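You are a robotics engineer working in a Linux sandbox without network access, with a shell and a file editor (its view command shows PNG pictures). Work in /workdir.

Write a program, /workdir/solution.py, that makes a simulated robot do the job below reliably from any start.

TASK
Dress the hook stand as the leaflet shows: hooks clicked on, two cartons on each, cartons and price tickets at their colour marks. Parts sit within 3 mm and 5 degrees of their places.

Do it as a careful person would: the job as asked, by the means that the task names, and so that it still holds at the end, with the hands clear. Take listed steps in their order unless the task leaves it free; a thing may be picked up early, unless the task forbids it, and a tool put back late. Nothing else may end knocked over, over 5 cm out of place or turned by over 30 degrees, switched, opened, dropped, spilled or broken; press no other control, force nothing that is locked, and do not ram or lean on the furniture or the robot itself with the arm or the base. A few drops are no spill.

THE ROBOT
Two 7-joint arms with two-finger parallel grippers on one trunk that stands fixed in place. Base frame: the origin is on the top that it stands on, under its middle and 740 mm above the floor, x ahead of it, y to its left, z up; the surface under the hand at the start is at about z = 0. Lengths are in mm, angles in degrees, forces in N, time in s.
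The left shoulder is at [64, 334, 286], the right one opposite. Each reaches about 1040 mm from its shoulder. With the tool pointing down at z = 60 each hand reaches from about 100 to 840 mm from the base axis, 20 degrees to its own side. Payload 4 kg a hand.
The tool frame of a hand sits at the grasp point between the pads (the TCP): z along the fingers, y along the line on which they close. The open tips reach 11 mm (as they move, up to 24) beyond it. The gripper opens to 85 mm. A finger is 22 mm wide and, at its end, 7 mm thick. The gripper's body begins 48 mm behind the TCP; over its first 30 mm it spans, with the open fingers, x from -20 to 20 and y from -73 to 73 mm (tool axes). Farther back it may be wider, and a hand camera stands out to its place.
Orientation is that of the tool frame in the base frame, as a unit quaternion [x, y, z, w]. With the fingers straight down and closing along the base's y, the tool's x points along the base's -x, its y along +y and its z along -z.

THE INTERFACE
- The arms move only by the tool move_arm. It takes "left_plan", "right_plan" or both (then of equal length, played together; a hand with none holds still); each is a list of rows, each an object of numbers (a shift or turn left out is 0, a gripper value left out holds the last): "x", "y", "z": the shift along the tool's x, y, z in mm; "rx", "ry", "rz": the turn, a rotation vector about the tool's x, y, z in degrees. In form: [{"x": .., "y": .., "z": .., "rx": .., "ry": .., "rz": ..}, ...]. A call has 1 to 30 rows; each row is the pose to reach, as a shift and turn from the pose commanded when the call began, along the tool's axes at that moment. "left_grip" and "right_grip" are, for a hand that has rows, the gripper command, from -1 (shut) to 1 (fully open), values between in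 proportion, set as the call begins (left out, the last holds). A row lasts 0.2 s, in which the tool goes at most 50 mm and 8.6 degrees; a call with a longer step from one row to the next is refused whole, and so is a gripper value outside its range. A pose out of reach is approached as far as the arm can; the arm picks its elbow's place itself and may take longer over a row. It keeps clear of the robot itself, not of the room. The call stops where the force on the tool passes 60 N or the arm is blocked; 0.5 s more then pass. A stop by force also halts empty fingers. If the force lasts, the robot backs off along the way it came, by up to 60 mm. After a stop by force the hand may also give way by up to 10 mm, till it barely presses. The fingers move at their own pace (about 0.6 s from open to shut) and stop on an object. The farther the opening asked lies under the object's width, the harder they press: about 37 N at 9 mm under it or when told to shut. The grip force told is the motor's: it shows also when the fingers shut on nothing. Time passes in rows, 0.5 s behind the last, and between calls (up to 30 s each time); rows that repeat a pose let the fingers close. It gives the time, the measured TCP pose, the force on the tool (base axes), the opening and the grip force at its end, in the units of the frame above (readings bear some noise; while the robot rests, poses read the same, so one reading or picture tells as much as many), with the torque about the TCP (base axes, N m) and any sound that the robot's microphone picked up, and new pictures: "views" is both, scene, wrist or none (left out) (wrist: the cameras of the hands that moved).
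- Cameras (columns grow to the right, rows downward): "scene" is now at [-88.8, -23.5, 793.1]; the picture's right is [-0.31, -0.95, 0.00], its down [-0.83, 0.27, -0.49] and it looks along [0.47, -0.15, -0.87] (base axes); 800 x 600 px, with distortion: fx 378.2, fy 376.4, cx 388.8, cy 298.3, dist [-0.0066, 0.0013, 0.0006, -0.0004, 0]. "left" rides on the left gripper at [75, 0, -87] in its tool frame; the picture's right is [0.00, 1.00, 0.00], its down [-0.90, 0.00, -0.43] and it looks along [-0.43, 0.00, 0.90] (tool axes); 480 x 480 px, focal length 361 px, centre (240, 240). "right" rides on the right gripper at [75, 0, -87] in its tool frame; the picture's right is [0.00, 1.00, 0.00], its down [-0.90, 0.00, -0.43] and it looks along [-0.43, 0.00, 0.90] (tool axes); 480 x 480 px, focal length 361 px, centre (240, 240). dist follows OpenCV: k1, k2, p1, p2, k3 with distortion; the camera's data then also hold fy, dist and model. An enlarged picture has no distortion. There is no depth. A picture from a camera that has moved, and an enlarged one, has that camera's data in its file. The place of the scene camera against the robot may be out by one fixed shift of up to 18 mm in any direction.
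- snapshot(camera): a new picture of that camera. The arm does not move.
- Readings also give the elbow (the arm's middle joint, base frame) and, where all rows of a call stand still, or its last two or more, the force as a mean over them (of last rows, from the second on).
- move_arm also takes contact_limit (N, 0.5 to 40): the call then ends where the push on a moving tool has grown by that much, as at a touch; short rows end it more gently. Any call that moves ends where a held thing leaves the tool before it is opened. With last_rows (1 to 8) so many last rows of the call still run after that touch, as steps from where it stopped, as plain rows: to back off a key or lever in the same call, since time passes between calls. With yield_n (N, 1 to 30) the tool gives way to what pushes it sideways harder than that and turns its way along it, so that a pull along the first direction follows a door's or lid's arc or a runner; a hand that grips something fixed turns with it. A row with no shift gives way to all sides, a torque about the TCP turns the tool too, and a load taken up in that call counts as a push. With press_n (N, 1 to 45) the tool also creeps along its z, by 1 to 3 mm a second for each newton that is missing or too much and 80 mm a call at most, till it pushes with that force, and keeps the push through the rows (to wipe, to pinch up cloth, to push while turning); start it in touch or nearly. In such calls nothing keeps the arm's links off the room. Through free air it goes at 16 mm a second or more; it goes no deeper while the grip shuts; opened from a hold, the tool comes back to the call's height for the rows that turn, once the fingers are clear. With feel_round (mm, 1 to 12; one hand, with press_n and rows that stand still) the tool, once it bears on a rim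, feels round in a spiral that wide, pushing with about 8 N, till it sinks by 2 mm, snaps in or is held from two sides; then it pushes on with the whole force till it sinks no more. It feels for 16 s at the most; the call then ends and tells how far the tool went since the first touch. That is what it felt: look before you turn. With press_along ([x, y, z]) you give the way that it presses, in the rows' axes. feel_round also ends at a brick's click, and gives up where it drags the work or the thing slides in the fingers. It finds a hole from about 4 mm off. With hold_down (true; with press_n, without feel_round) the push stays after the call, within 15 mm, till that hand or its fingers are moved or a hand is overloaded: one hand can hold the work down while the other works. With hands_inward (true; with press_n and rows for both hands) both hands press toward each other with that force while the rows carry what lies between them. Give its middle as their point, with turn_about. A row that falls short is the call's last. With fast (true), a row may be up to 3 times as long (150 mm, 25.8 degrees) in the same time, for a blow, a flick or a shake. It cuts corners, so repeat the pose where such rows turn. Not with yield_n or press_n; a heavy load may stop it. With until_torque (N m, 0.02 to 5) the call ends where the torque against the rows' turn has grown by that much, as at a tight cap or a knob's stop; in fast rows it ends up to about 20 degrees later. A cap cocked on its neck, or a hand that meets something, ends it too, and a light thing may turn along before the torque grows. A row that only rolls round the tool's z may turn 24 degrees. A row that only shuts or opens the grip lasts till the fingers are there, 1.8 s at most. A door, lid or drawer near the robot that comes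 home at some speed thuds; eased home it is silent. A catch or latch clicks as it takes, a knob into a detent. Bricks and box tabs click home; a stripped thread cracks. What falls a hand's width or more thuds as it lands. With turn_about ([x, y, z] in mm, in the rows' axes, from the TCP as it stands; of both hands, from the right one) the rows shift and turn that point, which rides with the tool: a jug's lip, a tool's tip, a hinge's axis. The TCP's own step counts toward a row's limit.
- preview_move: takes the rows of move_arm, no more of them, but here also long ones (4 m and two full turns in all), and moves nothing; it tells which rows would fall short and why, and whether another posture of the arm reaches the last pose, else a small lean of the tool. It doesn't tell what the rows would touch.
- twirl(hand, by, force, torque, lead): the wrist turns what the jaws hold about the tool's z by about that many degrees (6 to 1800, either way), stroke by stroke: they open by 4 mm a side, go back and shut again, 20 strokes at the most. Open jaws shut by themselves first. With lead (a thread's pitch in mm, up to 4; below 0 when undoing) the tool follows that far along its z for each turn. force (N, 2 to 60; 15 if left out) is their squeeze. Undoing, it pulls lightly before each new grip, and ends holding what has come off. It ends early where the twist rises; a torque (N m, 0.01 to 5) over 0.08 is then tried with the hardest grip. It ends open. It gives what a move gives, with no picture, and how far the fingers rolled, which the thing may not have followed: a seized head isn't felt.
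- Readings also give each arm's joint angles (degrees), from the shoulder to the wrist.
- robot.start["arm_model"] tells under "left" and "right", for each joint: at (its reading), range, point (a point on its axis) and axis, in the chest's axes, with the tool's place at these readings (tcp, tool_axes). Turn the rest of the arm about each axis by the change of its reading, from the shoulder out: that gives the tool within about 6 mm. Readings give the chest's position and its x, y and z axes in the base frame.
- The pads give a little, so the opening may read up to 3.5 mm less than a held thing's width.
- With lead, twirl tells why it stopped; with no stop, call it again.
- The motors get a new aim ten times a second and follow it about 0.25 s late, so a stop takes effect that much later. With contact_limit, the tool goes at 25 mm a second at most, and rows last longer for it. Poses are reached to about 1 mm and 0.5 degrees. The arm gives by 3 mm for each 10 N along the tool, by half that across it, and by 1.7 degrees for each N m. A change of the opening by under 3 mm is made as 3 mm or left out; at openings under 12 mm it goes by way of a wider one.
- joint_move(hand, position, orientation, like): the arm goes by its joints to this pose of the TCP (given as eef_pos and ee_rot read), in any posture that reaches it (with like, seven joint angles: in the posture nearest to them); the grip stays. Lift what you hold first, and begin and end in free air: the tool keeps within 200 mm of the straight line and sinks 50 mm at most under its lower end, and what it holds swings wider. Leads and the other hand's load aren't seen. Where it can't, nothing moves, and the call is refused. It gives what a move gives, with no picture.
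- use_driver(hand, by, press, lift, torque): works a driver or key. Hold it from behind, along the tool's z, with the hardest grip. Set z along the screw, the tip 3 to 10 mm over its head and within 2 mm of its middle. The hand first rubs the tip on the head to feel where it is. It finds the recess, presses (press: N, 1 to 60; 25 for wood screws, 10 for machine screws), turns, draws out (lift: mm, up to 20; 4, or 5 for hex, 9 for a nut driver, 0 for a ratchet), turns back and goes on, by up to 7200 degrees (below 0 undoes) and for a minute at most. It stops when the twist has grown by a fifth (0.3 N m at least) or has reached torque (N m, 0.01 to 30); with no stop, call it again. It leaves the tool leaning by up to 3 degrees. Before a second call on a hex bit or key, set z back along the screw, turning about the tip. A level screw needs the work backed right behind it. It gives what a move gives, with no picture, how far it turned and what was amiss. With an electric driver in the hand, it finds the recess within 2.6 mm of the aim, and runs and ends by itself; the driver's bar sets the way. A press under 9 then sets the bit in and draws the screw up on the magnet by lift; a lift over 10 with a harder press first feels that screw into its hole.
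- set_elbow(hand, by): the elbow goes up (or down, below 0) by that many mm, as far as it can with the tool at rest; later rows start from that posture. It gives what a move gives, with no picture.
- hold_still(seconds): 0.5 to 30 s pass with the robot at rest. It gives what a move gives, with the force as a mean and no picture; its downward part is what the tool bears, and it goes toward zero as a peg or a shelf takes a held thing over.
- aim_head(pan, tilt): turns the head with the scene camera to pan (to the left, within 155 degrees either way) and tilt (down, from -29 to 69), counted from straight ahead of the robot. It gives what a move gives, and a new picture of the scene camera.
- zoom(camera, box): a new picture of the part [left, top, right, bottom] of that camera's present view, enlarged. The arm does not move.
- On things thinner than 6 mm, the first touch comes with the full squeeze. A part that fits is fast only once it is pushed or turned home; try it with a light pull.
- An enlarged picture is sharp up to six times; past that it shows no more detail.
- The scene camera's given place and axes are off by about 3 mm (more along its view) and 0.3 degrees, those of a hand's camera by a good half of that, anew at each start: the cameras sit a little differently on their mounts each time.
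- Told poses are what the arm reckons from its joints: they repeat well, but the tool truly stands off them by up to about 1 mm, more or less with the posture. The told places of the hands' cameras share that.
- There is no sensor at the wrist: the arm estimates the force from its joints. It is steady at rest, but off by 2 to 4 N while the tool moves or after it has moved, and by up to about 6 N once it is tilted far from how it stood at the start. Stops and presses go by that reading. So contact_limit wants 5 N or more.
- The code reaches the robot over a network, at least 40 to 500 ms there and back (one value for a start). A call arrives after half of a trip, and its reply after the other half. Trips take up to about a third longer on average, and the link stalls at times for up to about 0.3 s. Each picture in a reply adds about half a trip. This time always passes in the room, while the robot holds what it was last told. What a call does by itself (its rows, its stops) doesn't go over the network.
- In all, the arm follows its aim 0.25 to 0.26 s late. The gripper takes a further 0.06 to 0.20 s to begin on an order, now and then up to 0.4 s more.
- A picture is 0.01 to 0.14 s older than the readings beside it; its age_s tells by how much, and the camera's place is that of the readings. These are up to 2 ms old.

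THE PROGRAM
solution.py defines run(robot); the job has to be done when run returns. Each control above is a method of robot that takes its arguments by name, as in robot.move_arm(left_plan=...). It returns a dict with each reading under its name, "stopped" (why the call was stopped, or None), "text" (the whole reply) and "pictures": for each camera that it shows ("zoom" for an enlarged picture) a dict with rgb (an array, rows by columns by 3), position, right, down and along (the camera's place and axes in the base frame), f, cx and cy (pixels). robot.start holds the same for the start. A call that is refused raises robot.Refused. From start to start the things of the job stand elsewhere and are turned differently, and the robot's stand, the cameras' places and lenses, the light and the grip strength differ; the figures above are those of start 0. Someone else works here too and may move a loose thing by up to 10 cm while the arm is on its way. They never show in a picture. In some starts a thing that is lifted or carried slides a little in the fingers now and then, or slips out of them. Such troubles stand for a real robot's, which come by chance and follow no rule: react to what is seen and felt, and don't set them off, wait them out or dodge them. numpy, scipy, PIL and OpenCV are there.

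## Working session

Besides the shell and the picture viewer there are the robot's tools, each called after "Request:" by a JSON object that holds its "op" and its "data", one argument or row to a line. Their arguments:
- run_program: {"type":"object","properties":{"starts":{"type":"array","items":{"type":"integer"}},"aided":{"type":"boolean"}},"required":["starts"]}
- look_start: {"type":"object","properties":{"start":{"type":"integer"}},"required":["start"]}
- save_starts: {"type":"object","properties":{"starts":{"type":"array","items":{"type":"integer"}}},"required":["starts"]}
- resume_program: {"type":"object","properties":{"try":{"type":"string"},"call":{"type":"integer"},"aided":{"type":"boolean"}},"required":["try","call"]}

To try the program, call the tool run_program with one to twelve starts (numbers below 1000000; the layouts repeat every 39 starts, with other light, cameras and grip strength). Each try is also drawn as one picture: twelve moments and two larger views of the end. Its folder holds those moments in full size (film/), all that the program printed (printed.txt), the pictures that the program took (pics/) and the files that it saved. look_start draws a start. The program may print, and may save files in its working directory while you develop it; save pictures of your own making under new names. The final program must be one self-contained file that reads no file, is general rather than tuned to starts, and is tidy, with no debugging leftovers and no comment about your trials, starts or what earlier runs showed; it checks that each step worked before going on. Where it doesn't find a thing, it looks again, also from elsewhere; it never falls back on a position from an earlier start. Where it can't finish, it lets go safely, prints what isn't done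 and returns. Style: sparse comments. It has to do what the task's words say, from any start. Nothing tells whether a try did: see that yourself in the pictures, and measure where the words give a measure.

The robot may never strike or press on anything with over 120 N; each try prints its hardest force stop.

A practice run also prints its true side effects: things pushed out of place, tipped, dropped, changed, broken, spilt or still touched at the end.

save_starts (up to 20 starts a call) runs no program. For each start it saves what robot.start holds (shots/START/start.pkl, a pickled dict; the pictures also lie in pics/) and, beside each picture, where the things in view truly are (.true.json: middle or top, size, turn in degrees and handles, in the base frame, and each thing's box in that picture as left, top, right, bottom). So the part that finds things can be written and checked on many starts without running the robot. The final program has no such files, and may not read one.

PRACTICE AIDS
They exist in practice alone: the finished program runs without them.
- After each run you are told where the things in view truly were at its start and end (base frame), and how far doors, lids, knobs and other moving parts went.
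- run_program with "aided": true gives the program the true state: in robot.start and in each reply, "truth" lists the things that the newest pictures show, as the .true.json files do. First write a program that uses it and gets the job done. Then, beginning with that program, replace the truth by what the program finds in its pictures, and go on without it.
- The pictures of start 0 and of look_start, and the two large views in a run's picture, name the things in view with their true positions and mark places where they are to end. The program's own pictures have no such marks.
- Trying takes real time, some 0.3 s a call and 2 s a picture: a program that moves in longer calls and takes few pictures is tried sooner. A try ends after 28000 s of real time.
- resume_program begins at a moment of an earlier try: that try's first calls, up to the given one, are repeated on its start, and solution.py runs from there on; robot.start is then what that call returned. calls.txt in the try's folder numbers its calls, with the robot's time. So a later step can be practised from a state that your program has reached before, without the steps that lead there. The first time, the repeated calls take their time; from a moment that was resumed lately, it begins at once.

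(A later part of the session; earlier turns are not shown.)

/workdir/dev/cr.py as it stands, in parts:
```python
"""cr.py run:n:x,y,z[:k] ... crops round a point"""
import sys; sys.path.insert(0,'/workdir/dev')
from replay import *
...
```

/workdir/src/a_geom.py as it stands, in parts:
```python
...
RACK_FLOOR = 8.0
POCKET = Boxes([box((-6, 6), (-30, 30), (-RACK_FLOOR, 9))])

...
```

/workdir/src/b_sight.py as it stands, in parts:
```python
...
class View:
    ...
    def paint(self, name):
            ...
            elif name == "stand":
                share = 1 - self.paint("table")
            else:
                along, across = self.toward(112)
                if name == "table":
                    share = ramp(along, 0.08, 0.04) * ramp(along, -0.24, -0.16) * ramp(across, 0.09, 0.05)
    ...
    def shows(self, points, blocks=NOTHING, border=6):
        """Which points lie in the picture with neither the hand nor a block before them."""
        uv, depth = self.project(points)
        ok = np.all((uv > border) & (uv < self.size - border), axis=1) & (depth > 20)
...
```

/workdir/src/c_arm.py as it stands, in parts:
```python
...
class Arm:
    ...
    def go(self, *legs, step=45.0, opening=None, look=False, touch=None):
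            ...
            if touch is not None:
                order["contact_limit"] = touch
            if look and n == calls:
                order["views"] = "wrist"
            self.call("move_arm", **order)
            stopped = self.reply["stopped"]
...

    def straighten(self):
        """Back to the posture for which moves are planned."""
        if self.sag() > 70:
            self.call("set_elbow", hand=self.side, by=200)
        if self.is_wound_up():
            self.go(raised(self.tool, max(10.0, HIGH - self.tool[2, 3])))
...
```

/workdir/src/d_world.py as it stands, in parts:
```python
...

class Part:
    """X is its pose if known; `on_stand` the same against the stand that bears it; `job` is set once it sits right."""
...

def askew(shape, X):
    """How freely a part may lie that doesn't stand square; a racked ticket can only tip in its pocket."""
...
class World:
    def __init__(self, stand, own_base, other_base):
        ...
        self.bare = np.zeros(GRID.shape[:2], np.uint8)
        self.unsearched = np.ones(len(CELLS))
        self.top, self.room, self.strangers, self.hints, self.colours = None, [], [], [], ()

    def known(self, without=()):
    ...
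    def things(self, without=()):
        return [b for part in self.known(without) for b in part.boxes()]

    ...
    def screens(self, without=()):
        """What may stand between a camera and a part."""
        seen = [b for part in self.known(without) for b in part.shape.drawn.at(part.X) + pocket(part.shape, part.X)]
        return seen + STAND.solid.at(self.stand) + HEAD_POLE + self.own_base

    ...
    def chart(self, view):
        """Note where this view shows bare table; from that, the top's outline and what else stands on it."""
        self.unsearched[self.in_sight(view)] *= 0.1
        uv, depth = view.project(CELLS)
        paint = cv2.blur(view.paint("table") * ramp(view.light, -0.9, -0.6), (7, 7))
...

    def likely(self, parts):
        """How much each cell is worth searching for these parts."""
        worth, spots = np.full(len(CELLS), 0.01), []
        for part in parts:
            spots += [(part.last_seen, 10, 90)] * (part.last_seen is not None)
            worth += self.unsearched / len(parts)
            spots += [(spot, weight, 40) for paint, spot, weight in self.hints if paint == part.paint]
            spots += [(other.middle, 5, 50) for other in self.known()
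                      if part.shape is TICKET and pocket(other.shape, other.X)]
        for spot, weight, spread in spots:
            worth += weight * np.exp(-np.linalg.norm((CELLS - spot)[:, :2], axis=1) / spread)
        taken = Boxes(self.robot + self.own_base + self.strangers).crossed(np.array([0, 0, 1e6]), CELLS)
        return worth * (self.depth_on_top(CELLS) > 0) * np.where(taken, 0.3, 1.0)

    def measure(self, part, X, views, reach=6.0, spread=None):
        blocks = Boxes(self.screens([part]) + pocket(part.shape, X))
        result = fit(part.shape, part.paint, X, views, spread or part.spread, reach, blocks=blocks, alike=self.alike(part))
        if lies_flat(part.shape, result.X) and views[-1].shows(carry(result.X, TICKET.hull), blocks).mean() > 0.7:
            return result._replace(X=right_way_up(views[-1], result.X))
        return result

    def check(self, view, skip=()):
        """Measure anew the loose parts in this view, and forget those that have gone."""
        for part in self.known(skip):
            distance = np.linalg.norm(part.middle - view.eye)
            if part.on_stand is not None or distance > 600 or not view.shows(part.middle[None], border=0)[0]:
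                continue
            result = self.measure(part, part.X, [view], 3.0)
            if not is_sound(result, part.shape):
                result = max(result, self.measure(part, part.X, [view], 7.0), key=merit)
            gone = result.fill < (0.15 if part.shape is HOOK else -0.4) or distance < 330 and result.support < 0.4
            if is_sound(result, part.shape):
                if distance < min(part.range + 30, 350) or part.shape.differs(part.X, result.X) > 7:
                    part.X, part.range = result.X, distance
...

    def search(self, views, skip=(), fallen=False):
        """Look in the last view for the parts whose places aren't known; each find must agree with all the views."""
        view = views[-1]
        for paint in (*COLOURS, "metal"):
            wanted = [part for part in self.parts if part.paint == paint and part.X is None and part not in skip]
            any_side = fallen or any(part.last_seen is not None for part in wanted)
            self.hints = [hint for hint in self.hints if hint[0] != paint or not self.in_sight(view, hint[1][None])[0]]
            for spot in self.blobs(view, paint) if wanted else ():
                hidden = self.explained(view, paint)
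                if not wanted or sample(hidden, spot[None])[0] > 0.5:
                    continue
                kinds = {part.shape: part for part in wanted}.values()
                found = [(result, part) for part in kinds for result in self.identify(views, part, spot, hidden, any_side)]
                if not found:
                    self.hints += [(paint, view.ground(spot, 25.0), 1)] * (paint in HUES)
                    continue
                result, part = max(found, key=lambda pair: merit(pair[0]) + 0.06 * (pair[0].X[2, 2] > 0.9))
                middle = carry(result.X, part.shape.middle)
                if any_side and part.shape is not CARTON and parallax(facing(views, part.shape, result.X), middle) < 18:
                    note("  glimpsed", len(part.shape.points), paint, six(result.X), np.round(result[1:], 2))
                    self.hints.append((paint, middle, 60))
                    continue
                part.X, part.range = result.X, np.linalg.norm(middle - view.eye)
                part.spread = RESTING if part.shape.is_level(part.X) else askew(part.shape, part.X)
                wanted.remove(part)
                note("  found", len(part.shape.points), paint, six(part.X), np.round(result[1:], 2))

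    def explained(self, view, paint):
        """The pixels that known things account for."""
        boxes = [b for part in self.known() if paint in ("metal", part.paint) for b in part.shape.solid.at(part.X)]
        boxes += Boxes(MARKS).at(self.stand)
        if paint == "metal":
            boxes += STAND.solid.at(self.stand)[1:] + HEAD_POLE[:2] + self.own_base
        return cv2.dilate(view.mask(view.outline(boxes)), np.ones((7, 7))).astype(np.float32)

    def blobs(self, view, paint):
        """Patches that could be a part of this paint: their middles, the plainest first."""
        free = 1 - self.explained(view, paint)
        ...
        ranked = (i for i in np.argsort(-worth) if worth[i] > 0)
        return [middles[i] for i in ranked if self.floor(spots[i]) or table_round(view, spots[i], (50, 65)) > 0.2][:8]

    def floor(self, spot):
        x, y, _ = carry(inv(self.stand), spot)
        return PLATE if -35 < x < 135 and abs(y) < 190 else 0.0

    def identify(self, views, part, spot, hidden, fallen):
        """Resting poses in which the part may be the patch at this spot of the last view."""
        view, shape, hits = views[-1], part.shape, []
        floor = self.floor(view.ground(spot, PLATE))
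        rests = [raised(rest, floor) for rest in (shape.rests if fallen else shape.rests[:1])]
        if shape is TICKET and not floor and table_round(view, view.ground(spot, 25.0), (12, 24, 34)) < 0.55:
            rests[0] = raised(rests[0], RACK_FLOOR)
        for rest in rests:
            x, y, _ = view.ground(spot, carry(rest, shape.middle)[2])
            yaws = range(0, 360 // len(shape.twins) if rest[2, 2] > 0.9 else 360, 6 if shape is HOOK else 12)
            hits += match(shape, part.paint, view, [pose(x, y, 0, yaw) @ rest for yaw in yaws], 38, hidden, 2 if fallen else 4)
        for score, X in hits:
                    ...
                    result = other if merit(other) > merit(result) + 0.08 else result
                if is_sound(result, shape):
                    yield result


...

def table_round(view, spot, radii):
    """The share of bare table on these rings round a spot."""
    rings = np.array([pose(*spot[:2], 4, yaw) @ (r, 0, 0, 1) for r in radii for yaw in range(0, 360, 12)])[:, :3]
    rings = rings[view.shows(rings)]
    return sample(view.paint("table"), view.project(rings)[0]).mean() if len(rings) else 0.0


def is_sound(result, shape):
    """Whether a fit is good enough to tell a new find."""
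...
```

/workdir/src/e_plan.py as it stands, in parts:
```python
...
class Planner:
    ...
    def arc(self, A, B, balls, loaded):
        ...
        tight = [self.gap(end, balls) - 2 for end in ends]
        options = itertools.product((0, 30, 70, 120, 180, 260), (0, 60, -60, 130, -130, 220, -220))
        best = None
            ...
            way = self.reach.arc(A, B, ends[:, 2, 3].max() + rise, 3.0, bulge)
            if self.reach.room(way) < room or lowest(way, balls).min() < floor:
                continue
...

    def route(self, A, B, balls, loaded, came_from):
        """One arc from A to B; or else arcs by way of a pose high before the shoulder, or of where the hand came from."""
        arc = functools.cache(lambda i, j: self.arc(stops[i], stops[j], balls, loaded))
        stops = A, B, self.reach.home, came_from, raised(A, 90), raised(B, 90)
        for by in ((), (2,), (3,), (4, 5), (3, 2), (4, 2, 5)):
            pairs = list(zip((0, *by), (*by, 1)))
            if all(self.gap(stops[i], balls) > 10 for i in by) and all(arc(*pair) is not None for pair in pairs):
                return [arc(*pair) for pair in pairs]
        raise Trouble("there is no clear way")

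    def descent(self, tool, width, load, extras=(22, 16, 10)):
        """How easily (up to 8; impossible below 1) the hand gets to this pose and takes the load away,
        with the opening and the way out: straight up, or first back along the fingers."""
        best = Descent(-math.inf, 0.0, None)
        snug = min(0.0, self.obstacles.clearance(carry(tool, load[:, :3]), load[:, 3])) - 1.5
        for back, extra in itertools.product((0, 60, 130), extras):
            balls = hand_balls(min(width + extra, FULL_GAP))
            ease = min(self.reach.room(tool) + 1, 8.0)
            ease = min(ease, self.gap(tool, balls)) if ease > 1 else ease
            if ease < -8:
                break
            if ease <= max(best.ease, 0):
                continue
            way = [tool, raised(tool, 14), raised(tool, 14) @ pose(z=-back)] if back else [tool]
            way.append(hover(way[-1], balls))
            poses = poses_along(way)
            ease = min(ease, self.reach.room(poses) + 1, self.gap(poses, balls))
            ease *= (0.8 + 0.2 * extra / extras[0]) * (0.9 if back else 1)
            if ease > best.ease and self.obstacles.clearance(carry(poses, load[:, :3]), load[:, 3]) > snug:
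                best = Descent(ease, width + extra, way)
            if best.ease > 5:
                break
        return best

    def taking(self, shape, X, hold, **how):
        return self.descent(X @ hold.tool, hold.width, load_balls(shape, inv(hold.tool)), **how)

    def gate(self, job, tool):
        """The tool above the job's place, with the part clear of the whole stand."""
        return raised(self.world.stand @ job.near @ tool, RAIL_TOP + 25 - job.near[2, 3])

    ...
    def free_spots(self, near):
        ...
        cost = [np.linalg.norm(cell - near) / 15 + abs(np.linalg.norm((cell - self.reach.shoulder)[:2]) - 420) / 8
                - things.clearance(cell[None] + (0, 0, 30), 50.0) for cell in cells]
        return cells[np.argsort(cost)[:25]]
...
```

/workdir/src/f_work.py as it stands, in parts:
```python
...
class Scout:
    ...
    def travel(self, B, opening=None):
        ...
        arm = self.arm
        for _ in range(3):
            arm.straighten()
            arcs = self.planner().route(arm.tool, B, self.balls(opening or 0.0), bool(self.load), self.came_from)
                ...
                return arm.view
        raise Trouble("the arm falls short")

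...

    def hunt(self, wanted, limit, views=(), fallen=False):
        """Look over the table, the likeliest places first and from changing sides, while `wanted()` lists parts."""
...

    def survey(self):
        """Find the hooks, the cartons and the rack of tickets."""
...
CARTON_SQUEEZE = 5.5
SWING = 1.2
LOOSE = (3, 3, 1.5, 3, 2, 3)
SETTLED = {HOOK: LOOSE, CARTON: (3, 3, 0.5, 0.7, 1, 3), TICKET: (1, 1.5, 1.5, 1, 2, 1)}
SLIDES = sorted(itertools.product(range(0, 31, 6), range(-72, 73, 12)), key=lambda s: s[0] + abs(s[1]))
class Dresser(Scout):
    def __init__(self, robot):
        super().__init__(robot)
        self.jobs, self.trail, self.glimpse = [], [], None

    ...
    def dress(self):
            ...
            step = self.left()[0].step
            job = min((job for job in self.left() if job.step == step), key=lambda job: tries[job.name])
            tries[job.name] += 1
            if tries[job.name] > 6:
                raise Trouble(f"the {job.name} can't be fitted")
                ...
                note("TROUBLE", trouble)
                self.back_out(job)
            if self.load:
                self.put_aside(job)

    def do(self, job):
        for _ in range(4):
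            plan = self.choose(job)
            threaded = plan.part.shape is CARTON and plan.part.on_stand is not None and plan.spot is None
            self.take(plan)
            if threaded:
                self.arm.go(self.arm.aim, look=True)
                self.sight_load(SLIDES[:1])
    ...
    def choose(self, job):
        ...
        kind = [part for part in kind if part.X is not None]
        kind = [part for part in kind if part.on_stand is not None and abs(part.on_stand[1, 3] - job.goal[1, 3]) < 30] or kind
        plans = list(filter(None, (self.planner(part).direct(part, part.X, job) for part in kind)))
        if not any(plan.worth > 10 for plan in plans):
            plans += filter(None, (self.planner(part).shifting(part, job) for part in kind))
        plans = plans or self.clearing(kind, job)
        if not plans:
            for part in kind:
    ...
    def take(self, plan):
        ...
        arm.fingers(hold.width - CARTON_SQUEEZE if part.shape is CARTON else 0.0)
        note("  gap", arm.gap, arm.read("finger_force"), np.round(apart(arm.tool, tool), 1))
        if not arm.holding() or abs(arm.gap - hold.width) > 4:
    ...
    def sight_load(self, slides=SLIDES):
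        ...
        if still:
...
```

```bash
cd /workdir && cat > /tmp/e18.py <<'EOF'
import sys; sys.path.insert(0,'/workdir/dev')
from edit import *
sub(A,'POCKET = Boxes([box((-6, 6), (-30, 30), (-RACK_FLOOR, 9))])','RACK_TOP = 17.0\nPOCKET = Boxes([box((-6, 6), (-30, 30), (0, RACK_TOP)), box((-20, 20), (-33, 33), (0, RACK_FLOOR - 1))])')
sub(B,'''                share = 1 - self.paint("table")
''','''                share = 1 - self.paint("table")
            elif name == "wood":
                share = ramp(np.abs(self.u - 0.19), 0.14, 0.1) * ramp(np.abs(self.v + 0.17), 0.2, 0.15) * ramp(self.light, -0.1, -0.3)
''')
# arm
sub(C,'''    def straighten(self):
        """Back to the posture for which moves are planned."""
        if self.sag() > 70:
            self.call("set_elbow", hand=self.side, by=200)
        if self.is_wound_up():''','''    def raise_elbow(self):
        if self.sag() > 70:
            self.call("set_elbow", hand=self.side, by=200)

    def straighten(self):
        """Back to the posture for which moves are planned."""
        self.raise_elbow()
        if self.is_wound_up():''')
# world
cut(D,'class Part:','def askew(','''Hint = namedtuple("Hint", "paint eye spot")


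class Part:
    """X is its pose if known; `on_stand` the same against the stand that bears it; `job` is set once it sits right."""

    def __init__(self, shape, paint):
        self.shape, self.paint = shape, paint
        self.X = self.on_stand = self.job = self.last_seen = None
        self.range, self.spread, self.unsearched = math.inf, RESTING, np.ones(len(CELLS))

    def forget(self):
        self.last_seen = self.last_seen if self.X is None else self.middle
        self.X = self.on_stand = self.job = None
        self.unsearched = np.ones(len(CELLS))

    @property
    def middle(self):
        return carry(self.X, self.shape.middle)


def pocket(shape, X):
    """The rack's pocket, none or one, in which a part stands."""
    racked = shape is TICKET and X[2, 2] > 0.9 and abs(X[2, 3] - RACK_FLOOR) < 2.5
    return [level(X @ pose(z=4.5), 0.0)] if racked else []


def rack(pockets):
    return [b for P in pockets for b in POCKET.at(P)]


''')
sub(D,'''        self.unsearched = np.ones(len(CELLS))
        self.top, self.room, self.strangers, self.hints, self.colours = None, [], [], [], ()
''','''        self.top, self.room, self.strangers, self.pockets, self.colours = None, [], [], [], ()
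        self.hints, self.studied = [], []
''')
sub(D,'return [b for part in self.known(without) for b in part.boxes()]','return [b for part in self.known(without) for b in part.shape.solid.at(part.X)] + rack(self.pockets)')
sub(D,'''part.shape.drawn.at(part.X) + pocket(part.shape, part.X)]
        return seen + STAND''','''part.shape.drawn.at(part.X)]
        return seen + rack(self.pockets) + STAND''')
sub(D,'''        self.unsearched[self.in_sight(view)] *= 0.1
        uv, depth''','''        uv, depth''')
cut(D,'    def likely(self, parts):','    def check(self','''    def likely(self, parts):
        """How much each cell is worth searching for these parts."""
        worth = np.zeros(len(CELLS))
        for part in parts:
            spots = [(part.last_seen, 100, 80)] * (part.last_seen is not None)
            spots += [(P[:3, 3], 15, 40) for P in self.pockets if part.shape is TICKET]
            near = sum(weight * np.exp(-np.linalg.norm((CELLS - spot)[:, :2], axis=1) / spread) for spot, weight, spread in spots)
            worth += (1 + near) * part.unsearched
        taken = Boxes(self.robot + self.own_base + self.strangers).crossed(np.array([0, 0, 1e6]), CELLS)
        return worth * (self.depth_on_top(CELLS) > 0) * np.where(taken, 0.3, 1.0)

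    def lead(self, parts):
        """The likeliest patch that may be one of these parts and hasn't been studied."""
        strangers, worth = Boxes(self.strangers), self.likely(parts)
        hints = [hint for hint in self.hints if any(part.paint == hint.paint for part in parts)
                 and not strangers.crossed(hint.eye, hint.spot[None])[0]
                 and not any(hint.paint == old.paint and np.linalg.norm(hint.spot - old.spot) < 70 for old in self.studied)]
        return max(hints, key=lambda hint: worth[np.linalg.norm(CELLS - hint.spot, axis=1).argmin()], default=None)

    def measure(self, part, X, views, reach=6.0, spread=None):
        blocks = Boxes(self.screens([part]) + rack(pocket(part.shape, X)))
        result = fit(part.shape, part.paint, X, views, spread or part.spread, reach, blocks=blocks, alike=self.alike(part))
        if lies_flat(part.shape, result.X) and views[-1].shows(carry(result.X, TICKET.hull), blocks).mean() > 0.7:
            return result._replace(X=right_way_up(views[-1], result.X))
        return result

    def note_pockets(self, view):
        """The rack's pockets are kept in mind when their tickets have gone, for as long as the rack is there."""
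        filled = [P for part in self.known() for P in pocket(part.shape, part.X)]
        self.pockets = filled + [P for P in self.pockets if all(apart(P, Q)[0] > 18 for Q in filled)
                                 and share_round(view, "table", P[:3, 3], (8, 16)) < 0.7]

''')
cut(D,'    def search(self','    def explained(self','''    def search(self, views, skip=(), fallen=False):
        """Look in the last view for the parts whose places aren't known; each find must agree with all the views."""
        view = views[-1]
        for paint in (*COLOURS, "metal"):
            wanted = [part for part in self.parts if part.paint == paint and part.X is None and part not in skip]
            any_side = fallen or any(part.last_seen is not None for part in wanted)
            self.hints = [hint for hint in self.hints if hint.paint != paint or not self.in_sight(view, hint.spot[None])[0]]
            for spot in self.blobs(view, paint) if wanted else ():
                hidden = self.explained(view, paint)
                if not wanted or sample(hidden, spot[None])[0] > 0.5:
                    continue
                kinds = {part.shape: part for part in wanted}.values()
                found = [(result, part) for part in kinds for result in self.identify(views, part, spot, hidden, any_side)]
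                if not found:
                    self.hints += [Hint(paint, view.eye, view.ground(spot, 25.0))] * (paint in HUES)
                    continue
                result, part = max(found, key=lambda pair: merit(pair[0]) + 0.06 * (pair[0].X[2, 2] > 0.9))
                middle = carry(result.X, part.shape.middle)
                if any_side and part.shape is not CARTON and parallax(facing(views, part.shape, result.X), middle) < 18:
                    note("  glimpsed", len(part.shape.points), paint, six(result.X), np.round(result[1:], 2))
                    self.hints.append(Hint(paint, view.eye, middle))
                    continue
                self.enter(part, result.X, view)
                wanted.remove(part)
                note("  found", len(part.shape.points), paint, six(part.X), np.round(result[1:], 2))
        self.note_pockets(view)
        passed = np.where(self.in_sight(view), 0.25, 1.0)
        for part in self.parts:
            part.unsearched *= passed

    def enter(self, part, X, view):
        part.X, part.range = X, np.linalg.norm(carry(X, part.shape.middle) - view.eye)
        part.spread = RESTING if part.shape.is_level(X) else askew(part.shape, X)
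        self.hints = [hint for hint in self.hints if hint.paint != part.paint
                      or not Boxes(part.shape.solid.at(X)).crossed(hint.eye, hint.spot[None], 2.0, 5.0)[0]]

''')
sub(D,'table_round(view, spots[i], (50, 65)) > 0.2','share_round(view, "table", spots[i], (50, 65)) > 0.2')
cut(D,'    def floor(self, spot):','        for rest in rests:','''    def floor(self, spot):
        """The height of what a part would lie on there."""
        x, y, _ = carry(inv(self.stand), spot)
        if -35 < x < 135 and abs(y) < 190:
            return PLATE
        return RACK_TOP * any(np.linalg.norm((spot - P[:3, 3])[:2]) < 30 for P in self.pockets)

    def identify(self, views, part, spot, hidden, fallen):
        """Resting poses in which the part may be the patch at this spot of the last view."""
        view, shape, hits = views[-1], part.shape, []
        floor = self.floor(view.ground(spot, PLATE))
        rests = [raised(rest, floor) for rest in shape.rests] if fallen else [shape.rests[0]] * (shape is not TICKET)
        if shape is TICKET and share_round(view, "wood", view.ground(spot, 25.0), (12, 24, 34)) > 0.12:
            rests = [pose(z=RACK_FLOOR)] + rests[1:]
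''')
sub(D,'''def table_round(view, spot, radii):
    """The share of bare table on these rings round a spot."""''','''def share_round(view, paint, spot, radii):
    """The share of a paint on these rings round a spot."""''')
sub(D,'return sample(view.paint("table"), view.project(rings)[0]).mean()','return sample(view.paint(paint), view.project(rings)[0]).mean()')
# plan
cut(E,'        options = itertools.product((0, 30, 70','            if self.reach.room(way) < room','''        options = itertools.product((0, 30, 70, 120, 180, 260), (0, 60, -60, 130, -130, 220, -220), (3.0, 0.4))
        best = None
        for rise, bulge, slope in sorted(options, key=lambda o: o[0] + 0.4 * abs(o[1]) - 15 * o[2]):
            way = self.reach.arc(A, B, ends[:, 2, 3].max() + rise, slope, bulge)
''')
cut(E,'    def route(self','    def taking(self','''    def route(self, A, B, balls, loaded, came_from):
        """One arc from A to B; or else arcs by way of a pose high before the shoulder, of where the hand came from,
        or of poses picked at random near either end."""
        stops, chance = [A, B, self.reach.home, came_from, raised(A, 90), raised(B, 90)], np.random.default_rng(0)
        routes = [(), (2,), (3,), (4, 5), (3, 2), (4, 2, 5)]
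        for end in (0, 1) * 12:
            *shift, turn = chance.uniform((-170, -170, 0, -50), (170, 170, 220, 50))
            routes += [(len(stops),), (len(stops), 2)[::1 - 2 * end]]
            stops.append(frame(stops[end][:3, 3] + shift, (pose(yaw=turn) @ stops[end])[:3, :3]))
        arc = functools.cache(lambda i, j: self.arc(stops[i], stops[j], balls, loaded))
        for by in routes:
            pairs = list(zip((0, *by), (*by, 1)))
            if (all(self.gap(stops[i], balls) > 10 and (i == 3 or self.reach.room(stops[i]) > 0) for i in by)
                    and all(arc(*pair) is not None for pair in pairs)):
                return [arc(*pair) for pair in pairs]
        raise Trouble("there is no clear way")

    def descent(self, tool, width, load, extras=(22, 16, 10)):
        """How easily (up to 8; impossible below 1) the hand gets to this pose and takes the load away,
        with the opening and the way out: straight up, or first back along the fingers or level."""
        best = Descent(-math.inf, 0.0, None)
        snug = min(0.0, self.obstacles.clearance(carry(tool, load[:, :3]), load[:, 3])) - 1.5
        back, flat = -tool[:3, 2], -unit(tool[:3, 2] * (1, 1, 0))
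        for retreat, extra in itertools.product((None, 60 * back, 130 * back, 60 * flat, 120 * flat), extras):
            balls = hand_balls(min(width + extra, FULL_GAP))
            ease = min(self.reach.room(tool) + 1, 8.0)
            ease = min(ease, self.gap(tool, balls)) if ease > 1 else ease
            if ease < -8:
                break
            if ease <= max(best.ease, 0):
                continue
            way = [tool] if retreat is None else [tool, raised(tool, 14), moved(raised(tool, 14), retreat)]
            way.append(hover(way[-1], balls))
            poses = poses_along(way)
            ease = min(ease, self.reach.room(poses) + 1, self.gap(poses, balls))
            ease *= (0.8 + 0.2 * extra / extras[0]) * (1 if retreat is None else 0.9)
            if ease > best.ease and self.obstacles.clearance(carry(poses, load[:, :3]), load[:, 3]) > snug:
                best = Descent(ease, width + extra, way)
            if best.ease > 5:
                break
        return best

''')
sub(E,'''                - things.clearance(cell[None] + (0, 0, 30), 50.0) for cell in cells]''','''                + max(self.reach.shoulder[0] - cell[0], 0) / 3 - things.clearance(cell[None] + (0, 0, 30), 50.0)
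                for cell in cells]''')
# work
cut(F,'''        for _ in range(3):
            arm.straighten()''','        raise Trouble("the arm falls short")','''        for attempt in range(3):
            if attempt or apart(arm.tool, B)[0] > 150:
                arm.straighten()
            arcs = self.planner().route(arm.tool, B, self.balls(opening or 0.0), bool(self.load), self.came_from)
            self.came_from = arm.aim = arm.tool
            arm.go(*arcs, opening=opening, look=True)
            note("travel", len(arcs), six(arm.tool), np.round(apart(arm.tool, B), 1), arm.read("joint angles").round(), "sag", round(arm.sag()))
            if max(apart(arm.tool, B)) < 6:
                arm.raise_elbow()
                return arm.view
''')
cut(F,'    def hunt(self','    def survey(self','''    def scan(self, views, fallen):
        views.append(self.arm.view)
        self.world.check(views[-1])
        self.world.search(views[-6:], fallen=fallen)
        self.world.chart(views[-1])

    def hunt(self, wanted, limit, views=(), fallen=False):
        """While `wanted()` lists parts, study what may be one of them, or else look over the likeliest places."""
        views, self.world.studied = list(views), []
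        for _ in range(limit):
            parts = wanted()
            if not parts:
                break
            hint = self.world.lead(parts)
            if hint is None:
                self.sweep(parts, views, fallen)
            else:
                self.study(hint, views, fallen)

    def sweep(self, parts, views, fallen):
        world, shoulder = self.world, self.arm.reach.shoulder
        want = world.likely(parts) * (np.linalg.norm(CELLS - shoulder, axis=1) < 900)

        def worth(B):
            view = self.arm.foresee(B)
            novel = min((np.linalg.norm(view.eye - old.eye) / 250 for old in views), default=1.0)
            return want[world.in_sight(view)].sum() * (0.3 + 0.7 * min(novel, 1.0))

        target = CELLS[cv2.GaussianBlur(want.reshape(GRID.shape[:2]), (0, 0), 4).argmax()] + (0, 0, 20)
        sides = math.degrees(math.atan2(*(target - shoulder)[1::-1])) + np.array([0, 45, -45, 90, -90])
        poses = [B for distance in (430, 500) for B in self.viewpoints(target, distance, sides, (10, 30, 50, -10, -30))]
        for part in parts:
            part.unsearched[np.linalg.norm(CELLS - target, axis=1) < 120] *= 0.5
        for B in sorted(poses, key=worth, reverse=True)[:3]:
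            with contextlib.suppress(Trouble):
                self.travel(B, FULL_GAP)
                note("sweep", target.round(), len(world.known()))
                return self.scan(views, fallen)

    def study(self, hint, views, fallen):
        """Look at a patch closely and aslant, from up to three sides."""
        world, close = self.world, []
        screens, missing = Boxes(world.screens()), [part for part in world.parts if part.X is None and part.paint == hint.paint]
        side = math.degrees(math.atan2(*(hint.eye - hint.spot)[1::-1])) + np.array([50, -50, 0, 90, -90, 135, -135, 180])
        world.studied.append(hint)

        def suits(tool):
            view = self.arm.foresee(tool)
            return view.shows(hint.spot[None], screens)[0] and all(parallax([view, old], hint.spot) > 35 for old in close)

        while len(close) < 3 and all(part.X is None for part in missing):
            try:
                close.append(self.view_of(hint.spot, 350, side, (35, 50, 20, -20, -35), suits))
            except Trouble:
                break
            note("study", hint.paint, hint.spot.round())
            self.scan(views, fallen)

''')
sub(F,'key=lambda job: tries[job.name])','key=lambda job: tries[job.name] // 2)')
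sub(F,'if tries[job.name] > 6:','if tries[job.name] > 8:')
sub(F,'''        for _ in range(4):
            plan = self.choose(job)
''','''        for _ in range(4):
            plan = self.choose(job)
            if plan.hold is None:
                self.travel(raised(self.world.stand @ job.goal @ PRESSER, 70), 0.0)
                return self.press_home(plan.part, job)
''')
sub(F,'''< 30] or kind
        plans =''','''< 30] or kind
        for part in kind:
            if part.shape is HOOK and HOOK.differs(part.X, self.world.stand @ job.goal) < 9:
                return Plan(0.0, part, part.X, None, None, None)
        kind = [part for part in kind if self.world.floor(part.middle) == PLATE] or kind
        plans =''')
cut(F,'        presser = job.goal @ pose(-1, 0, 28','    def hang(self','''        arm.go(raised(world.stand @ job.goal @ PRESSER, 25), opening=0, look=True)
        self.examine(part, job)
        if part.X is None or HOOK.differs(part.on_stand, job.goal) > 9:
            raise Trouble("the hook doesn't sit on the rail")
        presser, arm.heard = world.stand @ job.goal @ PRESSER, ""
        for force in (24, 34):
            self.work(raised(presser, 6), raised(presser, -force / 2), touch=force)
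            note("  press", six(inv(presser) @ arm.tool), arm.read("force"), arm.heard)
            self.retrace()
            self.presses[job.name] += HOOK.differs(part.on_stand, job.goal) < 2.5
            if "snap" in arm.heard or self.presses[job.name] > 3:
                part.job, part.on_stand, part.X = job, job.goal, world.stand @ job.goal
                return arm.go(raised(presser, 50), opening=60)
        raise Trouble("the hook did not click")

''')
sub(F,'''SWING = 1.2
''','''SWING = 1.2
PRESSER = pose(-1, 0, 28, pitch=20, roll=180) @ pose(-11, 0, -tip_reach(0))
''')
sub(F,'self.jobs, self.trail, self.glimpse = [], [], None','self.jobs, self.trail, self.glimpse, self.presses = [], [], None, Counter()')
sub(F,'''        note("  gap", arm.gap''','''        if part.shape is TICKET and arm.gap > hold.width + 0.4:
            arm.fingers(arm.gap + 6)
            arm.fingers(0.0)
        note("  gap", arm.gap''')
sub(F,'''        spread, reach = np.array([4, 4, 4, 0.7, 0.7, 3 if part.shape is TICKET and closing else 0.7]), 4.0
''','''        spread, reach = np.array([4, 4, 4, *[3 if part.shape is TICKET and closing else 0.7] * 3]), 4.0
''')
sub(F,'''                self.back_out(job)
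                if not self.load:
                    return
''','''                self.back_out(job)
                self.glimpse = None
                if not self.load:
                    return
''')
sub(F,'for shift in (-0.4, -1.2, 0.4, -2.0, 1.2):','for shift in (-0.8, -1.6, 0.0, -2.4, 0.8):')
sub(F,'differs(other, fits[-1].X) < 12 for','differs(other, fits[-1].X) < 19 for')
sub(F,'''        if not is_likely(best, part.shape):
            part.forget()
        else:
            part.X, part.on_stand''','''        if not is_likely(best, part.shape) or best is not fits[0] and best.support < 0.65:
            part.forget()
        else:
            part.X, part.on_stand''')
EOF
python3 /tmp/e18.py && grep -n "table_round\|boxes()\|unsearched" src/*.py dev/*.py | cut -c1-160
```

```text
src/d_world.py:20:        self.range, self.spread, self.unsearched = math.inf, RESTING, np.ones(len(CELLS))
src/d_world.py:25:        self.unsearched = np.ones(len(CELLS))
src/d_world.py:157:            worth += (1 + near) * part.unsearched
src/d_world.py:227:            part.unsearched *= passed
src/f_work.py:155:            part.unsearched[np.linalg.norm(CELLS - target, axis=1) < 120] *= 0.5
dev/replay.py:24:                world={k: copy.deepcopy(getattr(d.world, k)) for k in ('bare', 'top', 'room', 'strangers', 'colours', 'unsearched')}, shoulder=
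```

```bash
cd /workdir && sed -i "s/'colours', 'unsearched')}/'colours', 'pockets') if hasattr(d.world, k)}/" dev/replay.py && cat > dev/drop.py <<'EOF'
# ---- test harness: the fingers let go at random moments of a carry
import os as _os
_RATE, _SALT = __RATE__, __SALT__
_H = {}
_init0 = Dresser.__init__
def _init(self, robot):
    _H['d'] = self; _H['rng'] = np.random.default_rng(int(abs(robot.start['left_eef_pos'][0]) * 10) + _SALT); _H['grip'] = 1.0
    _init0(self, robot)
Dresser.__init__ = _init
_call0 = Arm.call
def _call(self, control, **a):
    d = _H.get('d'); key = self.side + '_plan'; gk = self.side + '_grip'
    if control != 'move_arm': return _call0(self, control, **a)
    _H['grip'] = a.get(gk, _H['grip'])
    load = getattr(d, 'load', None)
    if load is None or gk in a or not self.holding() or self.tool[2, 3] < 70 and len(a[key]) < 4: return _call0(self, control, **a)
    rows = a[key]; rate = _RATE[[HOOK, CARTON, TICKET].index(load.shape)] * (3 if 'contact_limit' in a else 1)
    hit = np.flatnonzero(_H['rng'].random(len(rows)) < rate)
    if not len(hit): return _call0(self, control, **a)
    k = int(hit[0]); Ms = [twist(np.array([r[n] for n in ('x', 'y', 'z', 'rx', 'ry', 'rz')])) for r in rows]
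    extra = {n: v for n, v in a.items() if n == 'contact_limit'}
    if k:
        _call0(self, control, **{key: rows[:k]}, **extra)
        if self.reply['stopped']: return
    base = Ms[k - 1] if k else np.eye(4)
    def row(M): return dict(zip(('x', 'y', 'z', 'rx', 'ry', 'rz'), map(float, [*M[:3, 3], *Rotation.from_matrix(M[:3, :3]).as_rotvec(degrees=True)])))
    note('HARNESS drop', load.paint, six(self.tool @ d.in_hand), 'stand', six(inv(d.world.stand) @ self.tool @ d.in_hand))
    _call0(self, control, **{key: [row(inv(base) @ M) for M in Ms[k:k + 3]], gk: min(1.0, 2 * (self.gap + 7) / 85 - 1)}, **extra)
    _call0(self, control, **{key: [row(np.eye(4))] * 2, gk: _H['grip']})
    self.reply = dict(self.reply, stopped='the held thing left the tool')
Arm.call = _call
EOF
cat > dev/buildh.sh <<'EOF'
#!/bin/bash
# buildh.sh "(hook,carton,ticket rates)" SALT
cd /workdir; sed -e "s/__RATE__/$1/; s/__SALT__/$2/" dev/drop.py > /tmp/drop_h.py; dev/build.sh /tmp/drop_h.py
EOF
chmod +x dev/buildh.sh; dev/build.sh; cat > /tmp/t6.py <<'EOF'
import sys,time; sys.path.insert(0,'/workdir/dev')
from replay import *
import lib
lib.NOTES=True
# first survey views of recorded runs through the new search
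for run in ('017_start11','017_start6'):
    r=Run(run); ns=sorted(r.snap)[:12]; W=r.world(ns[3]); 
    for p in W.parts: p.X=None
    W.pockets=[]; vs=[]
    print(run,[ (c,six(X)[:4]) for k,c,X in truth(int(run.split('start')[1])) if k=='ticket'])
    for n in ns:
        vs.append(r.view(n)); W.search(vs[-6:]); W.chart(vs[-1]); h=W.lead([p for p in W.parts if p.X is None])
        print(n,len(W.known()),len(W.pockets),[(x.paint,x.spot.round()[:2].tolist()) for x in W.hints],'lead',None if h is None else (h.paint,h.spot.round()))
EOF
python3 /tmp/t6.py 2>&1 | cut -c1-260
```

```text
017_start11 [('red', [112.0, 112.0, 8.0, -11.0]), ('green', [183.0, 98.0, 8.0, -11.0]), ('blue', [77.0, 119.0, 8.0, -11.0]), ('yellow', [148.0, 105.0, 8.0, -11.0])]
2 0 0 [('yellow', [147.0, 83.0])] lead ('yellow', array([147.,  83.,  25.]))
3 0 0 [('yellow', [147.0, 83.0]), ('green', [184.0, 99.0]), ('yellow', [149.0, 107.0])] lead ('yellow', array([147.,  83.,  25.]))
4 0 0 [('yellow', [147.0, 83.0]), ('green', [184.0, 99.0]), ('yellow', [149.0, 107.0]), ('green', [180.0, 91.0]), ('yellow', [150.0, 86.0])] lead ('yellow', array([147.,  83.,  25.]))
  found 372 red [150.3, 214.6, -0.1, 167.2, -0.2, -0.0] [ 1. 43.  1.]
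  found 176 green [186.3, 99.0, 5.2, 168.9, 1.8, -0.0] [ 0.9  82.    0.77]
  found 372 blue [299.8, 182.0, -0.4, 37.7, -0.6, -0.5] [ 0.97 96.    0.81]
  found 176 blue [78.6, 120.7, 8.0, 169.1, -0.0, -0.0] [ 0.9  50.    0.98]
  found 372 yellow [225.5, 319.9, -0.3, 115.7, 0.5, -0.3] [ 0.83 98.    0.86]
  found 176 yellow [150.1, 107.9, 3.9, 169.2, -0.1, -0.1] [ 0.96 57.    1.  ]
  found 284 metal [253.7, 60.8, -0.8, -11.7, 5.1, -0.1] [  0.63 486.     0.64]
5 7 1 [('red', [114.0, 111.0]), ('green', [382.0, 84.0]), ('blue', [-127.0, -46.0])] lead ('blue', array([-127.,  -46.,   25.]))
6 7 1 [('red', [114.0, 111.0]), ('green', [382.0, 84.0])] lead ('green', array([382.,  84.,  25.]))
  found 372 red [347.4, -530.0, -0.3, 137.7, 0.3, -0.2] [  0.91 103.     0.92]
  found 372 green [360.7, -641.8, -0.2, 115.5, -0.2, -0.2] [ 0.82 78.    0.99]
  found 372 blue [273.2, -590.2, -0.2, 157.2, 0.3, -0.2] [ 0.64 78.    0.91]
  found 372 yellow [176.1, -584.4, -0.2, 22.7, -0.3, 0.4] [ 0.98 55.    0.99]
9 11 1 [('red', [114.0, 111.0]), ('green', [382.0, 84.0]), ('red', [-64.0, -744.0]), ('red', [-52.0, -632.0]), ('red', [-51.0, -469.0]), ('green', [-63.0, -724.0])] lead ('green', array([382.,  84.,  25.]))
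  found 372 green [385.4, 90.2, -0.2, 97.8, 0.1, -0.3] [  0.99 147.     0.95]
11 12 1 [('red', [114.0, 111.0]), ('red', [-64.0, -744.0]), ('red', [-52.0, -632.0]), ('red', [-51.0, -469.0]), ('green', [-63.0, -724.0])] lead ('red', array([114., 111.,  25.]))
  found 284 metal [35.7, -466.5, 0.5, 32.2, 5.1, 0.0] [  0.87 265.     0.66]
  found 284 metal [196.0, -460.6, 0.5, -11.6, 5.1, -0.2] [  0.7  291.     0.69]
12 14 1 [('red', [114.0, 111.0]), ('red', [-64.0, -744.0]), ('green', [-63.0, -724.0]), ('red', [-34.0, -470.0])] lead ('red', array([114., 111.,  25.]))
  found 284 metal [342.0, -458.4, 1.3, 2.8, 5.4, -0.1] [  0.73 293.     0.67]
13 15 1 [('red', [114.0, 111.0]), ('red', [-64.0, -744.0]), ('green', [-63.0, -724.0]), ('red', [-34.0, -470.0])] lead ('red', array([114., 111.,  25.]))
14 15 1 [('red', [114.0, 111.0]), ('red', [-64.0, -744.0]), ('green', [-63.0, -724.0])] lead ('red', array([114., 111.,  25.]))
19 15 1 [('red', [114.0, 111.0]), ('red', [-64.0, -744.0]), ('green', [-63.0, -724.0])] lead ('red', array([114., 111.,  25.]))
20 15 1 [('red', [114.0, 111.0]), ('red', [-64.0, -744.0]), ('green', [-63.0, -724.0])] lead ('red', array([114., 111.,  25.]))
017_start6 [('red', [139.0, -13.0, 8.0, 10.0]), ('green', [210.0, -1.0, 8.0, 10.0]), ('blue', [103.0, -19.0, 8.0, 10.0]), ('yellow', [174.0, -7.0, 8.0, 10.0])]
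  found 372 green [393.7, 20.0, -0.3, 12.4, 0.6, 0.1] [  1. 105.   1.]
  found 284 metal [277.6, -502.3, 0.7, 1.0, 4.9, -0.2] [  0.84 147.     0.58]
2 2 0 [('yellow', [173.0, -9.0]), ('yellow', [292.0, -541.0])] lead ('yellow', array([173.,  -9.,  25.]))
  found 284 metal [450.2, -7.3, -1.1, 0.4, 4.6, -0.3] [  0.78 258.     0.66]
3 3 0 [('yellow', [173.0, -9.0]), ('yellow', [292.0, -541.0]), ('yellow', [287.0, -552.0])] lead ('yellow', array([173.,  -9.,  25.]))
4 3 0 [('yellow', [173.0, -9.0]), ('yellow', [292.0, -541.0]), ('yellow', [287.0, -552.0]), ('green', [215.0, -20.0])] lead ('yellow', array([173.,  -9.,  25.]))
  found 372 green [337.6, -721.0, -0.2, 15.7, -0.0, 0.1] [ 0.99 76.    1.  ]
  found 372 yellow [284.8, -571.0, -1.5, -2.4, 0.4, -0.5] [ 0.83 90.    0.97]
  found 284 metal [168.9, -575.5, 0.5, -32.3, 4.9, 0.1] [  1.  148.    0.8]
  found 284 metal [417.5, -509.1, 1.1, -10.3, 5.0, 0.2] [  0.76 329.     0.6 ]
5 7 0 [('yellow', [173.0, -9.0]), ('green', [215.0, -20.0]), ('red', [454.0, -654.0]), ('red', [48.0, -565.0]), ('green', [54.0, -532.0]), ('blue', [60.0, -499.0]), ('blue', [443.0, -820.0]), ('yellow', [65.0, -466.0])] lead ('yellow', array([173.,  -9.,  25.]
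  found 176 red [138.9, -14.3, 8.0, 10.0, 0.0, 0.0] [ 0.74 50.    1.  ]
  found 372 blue [400.0, 103.8, -0.5, 19.7, -0.4, -0.1] [  0.94 104.     0.87]
7 9 1 [('red', [454.0, -654.0]), ('red', [48.0, -565.0]), ('green', [54.0, -532.0]), ('blue', [60.0, -499.0]), ('blue', [443.0, -820.0]), ('yellow', [65.0, -466.0]), ('red', [399.0, 229.0]), ('green', [211.0, -2.0]), ('blue', [102.0, -22.0]), ('yellow', [175.0
  found 372 red [412.4, 238.2, -0.7, 21.5, 0.5, -0.2] [ 0.94 79.    1.  ]
  found 176 green [211.2, -2.4, 6.4, 9.3, -0.8, -0.1] [ 1.   61.    0.87]
  found 176 yellow [519.8, 148.5, 8.2, 122.6, 3.0, -0.0] [ 0.98 41.    1.  ]
8 12 3 [('red', [454.0, -654.0]), ('red', [48.0, -565.0]), ('green', [54.0, -532.0]), ('blue', [60.0, -499.0]), ('blue', [443.0, -820.0]), ('yellow', [65.0, -466.0]), ('blue', [102.0, -22.0]), ('yellow', [175.0, -10.0])] lead ('yellow', array([175., -10.,  25.
9 12 3 [('red', [454.0, -654.0]), ('red', [48.0, -565.0]), ('green', [54.0, -532.0]), ('blue', [60.0, -499.0]), ('blue', [443.0, -820.0]), ('yellow', [65.0, -466.0]), ('blue', [102.0, -22.0]), ('yellow', [175.0, -10.0])] lead ('yellow', array([175., -10.,  25.
11 12 3 [('red', [454.0, -654.0]), ('red', [48.0, -565.0]), ('green', [54.0, -532.0]), ('blue', [60.0, -499.0]), ('blue', [443.0, -820.0]), ('yellow', [65.0, -466.0]), ('blue', [102.0, -22.0]), ('yellow', [175.0, -10.0]), ('blue', [465.0, -822.0])] lead ('blue
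  found 372 red [449.6, -651.7, -0.7, 161.8, -0.3, 0.0] [  0.97 174.     1.  ]
  found 372 blue [447.2, -820.6, -0.7, 104.1, 0.1, -0.1] [  0.8  186.     0.92]
14 14 3 [('red', [48.0, -565.0]), ('green', [54.0, -532.0]), ('blue', [60.0, -499.0]), ('yellow', [65.0, -466.0]), ('blue', [102.0, -22.0]), ('yellow', [175.0, -10.0])] lead ('yellow', array([175., -10.,  25.]))
15 14 3 [('red', [48.0, -565.0]), ('green', [54.0, -532.0]), ('blue', [60.0, -499.0]), ('yellow', [65.0, -466.0]), ('blue', [102.0, -22.0]), ('yellow', [175.0, -10.0])] lead ('yellow', array([175., -10.,  25.]))
  found 176 blue [104.0, -21.4, 7.9, 9.6, 0.0, -0.0] [ 1.   52.    0.98]
16 15 4 [('red', [48.0, -565.0]), ('green', [54.0, -532.0]), ('blue', [60.0, -499.0]), ('yellow', [65.0, -466.0]), ('yellow', [175.0, -10.0])] lead ('yellow', array([175., -10.,  25.]))
17 15 4 [('red', [48.0, -565.0]), ('yellow', [175.0, -10.0]), ('yellow', [13.0, -469.0])] lead ('yellow', array([175., -10.,  25.]))
```

```bash
cd /workdir && cat > /tmp/t7.py <<'EOF'
import sys,time; sys.path.insert(0,'/workdir/dev')
from replay import *
r=Run('017_start6'); v=r.view(8); X=pose(519.8,148.5,8.2,122.6)
a=draw(v,[(TICKET,X,(255,255,0))],1.25); b=cv2.resize(np.uint8(np.dstack([v.paint('wood')]*3)*255),None,fx=1.25,fy=1.25)
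v2=r.view(7)
grid([a,b,draw(v2,[],1.25),cv2.resize(np.uint8(np.dstack([v2.paint('wood')]*3)*255),None,fx=1.25,fy=1.25)],2)
EOF
python3 /tmp/t7.py
```

```text
(no output)
```

View /tmp/m.png

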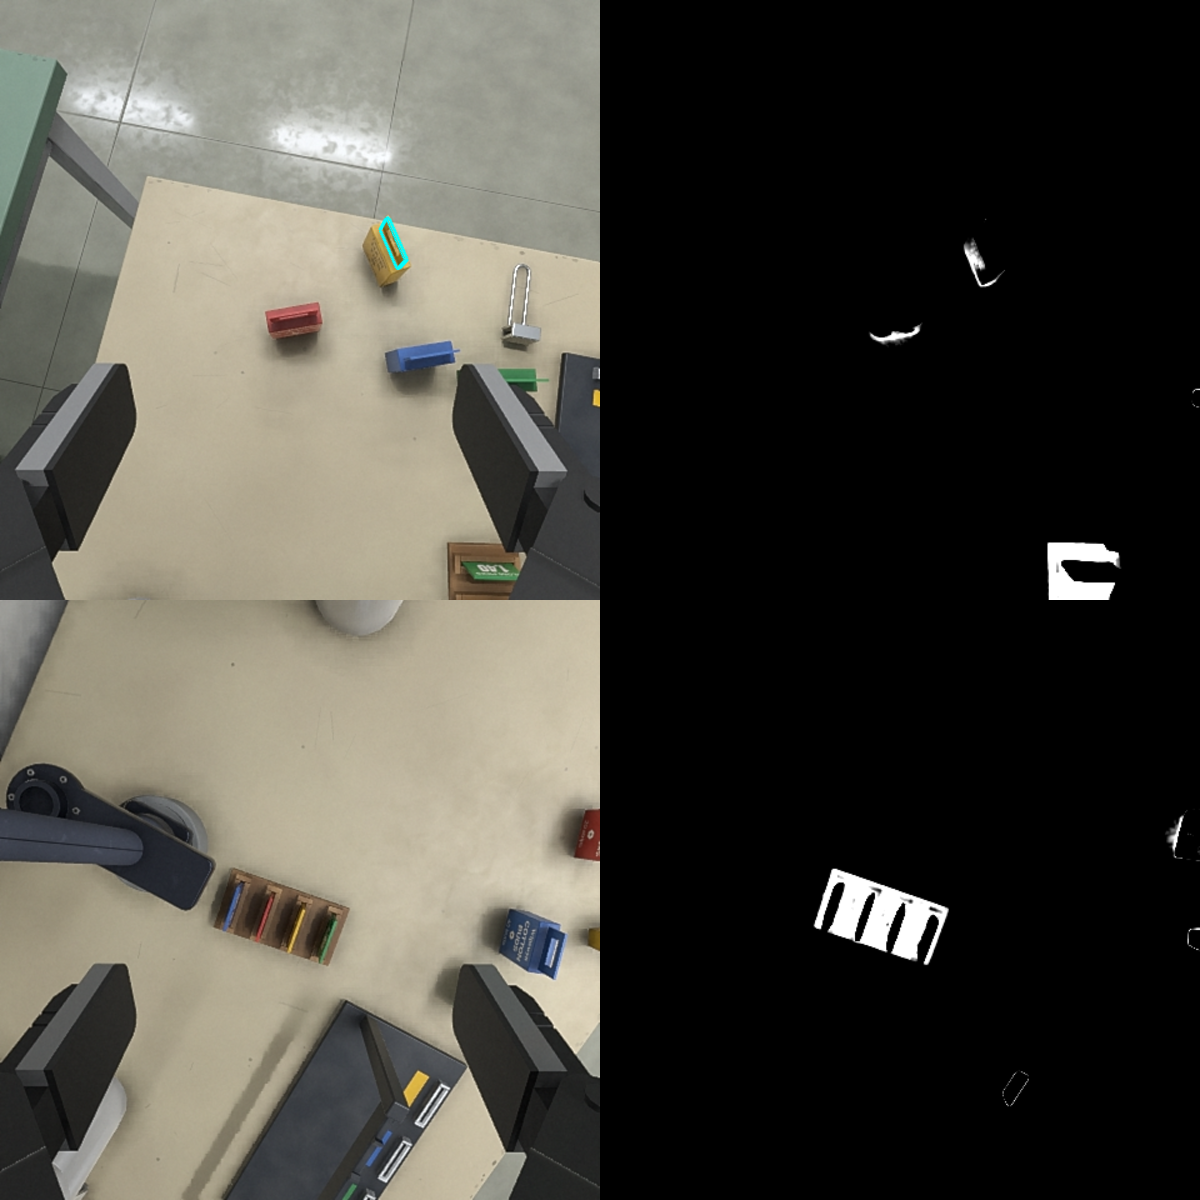

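```bash
cd /workdir && cat > /tmp/e18b.py <<'EOF'
import sys; sys.path.insert(0,'/workdir/dev')
from edit import *
sub(D,'X[2, 2] > 0.9 and abs(X[2, 3] - RACK_FLOOR) < 2.5','X[2, 2] > 0.9 and -4 < X[2, 3] - RACK_FLOOR < 2.5')
sub(D,'''        blocks = Boxes(self.screens([part]) + rack(pocket(part.shape, X)))
''','''        X = raised(X, RACK_FLOOR - X[2, 3]) if pocket(part.shape, X) else X
        blocks = Boxes(self.screens([part]) + rack(pocket(part.shape, X)))
''')
sub(D,'''                if is_sound(result, shape):
                    yield result
''','''                if is_sound(result, shape) and all(shows_rack(view, P[:3, 3]) for P in pocket(shape, result.X)):
                    yield result
''')
sub(D,'''def is_sound(''','''def shows_rack(view, spot):
    return share_round(view, "wood", spot, (10, 16, 22)) > max(0.1, 2 * share_round(view, "table", spot, (10, 16, 22)))


def is_sound(''')
EOF
python3 /tmp/e18b.py; python3 /tmp/t6.py 2>&1 | grep "176" | cut -c1-200; dev/buildh.sh "(0.008,0.005,0.006)" 0; mkdir -p /tmp/src_018; cp src/* /tmp/src_018
```

```text
  found 176 green [182.1, 98.3, 8.4, -7.1, 8.8, -1.9] [ 0.67 42.    0.75]
  found 176 blue [78.6, 120.7, 8.0, 169.1, -0.0, -0.0] [ 0.9  50.    0.98]
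  found 176 yellow [150.1, 107.9, 3.9, 169.2, -0.1, -0.1] [ 0.96 57.    1.  ]
  found 372 yellow [176.1, -584.4, -0.2, 22.7, -0.3, 0.4] [ 0.98 55.    0.99]
  found 176 red [138.9, -14.3, 8.0, 10.0, 0.0, 0.0] [ 0.74 50.    1.  ]
  found 176 green [211.2, -2.4, 6.4, 9.3, -0.8, -0.1] [ 1.   61.    0.87]
  found 176 blue [104.0, -21.4, 7.9, 9.6, 0.0, -0.0] [ 1.   52.    0.98]
```

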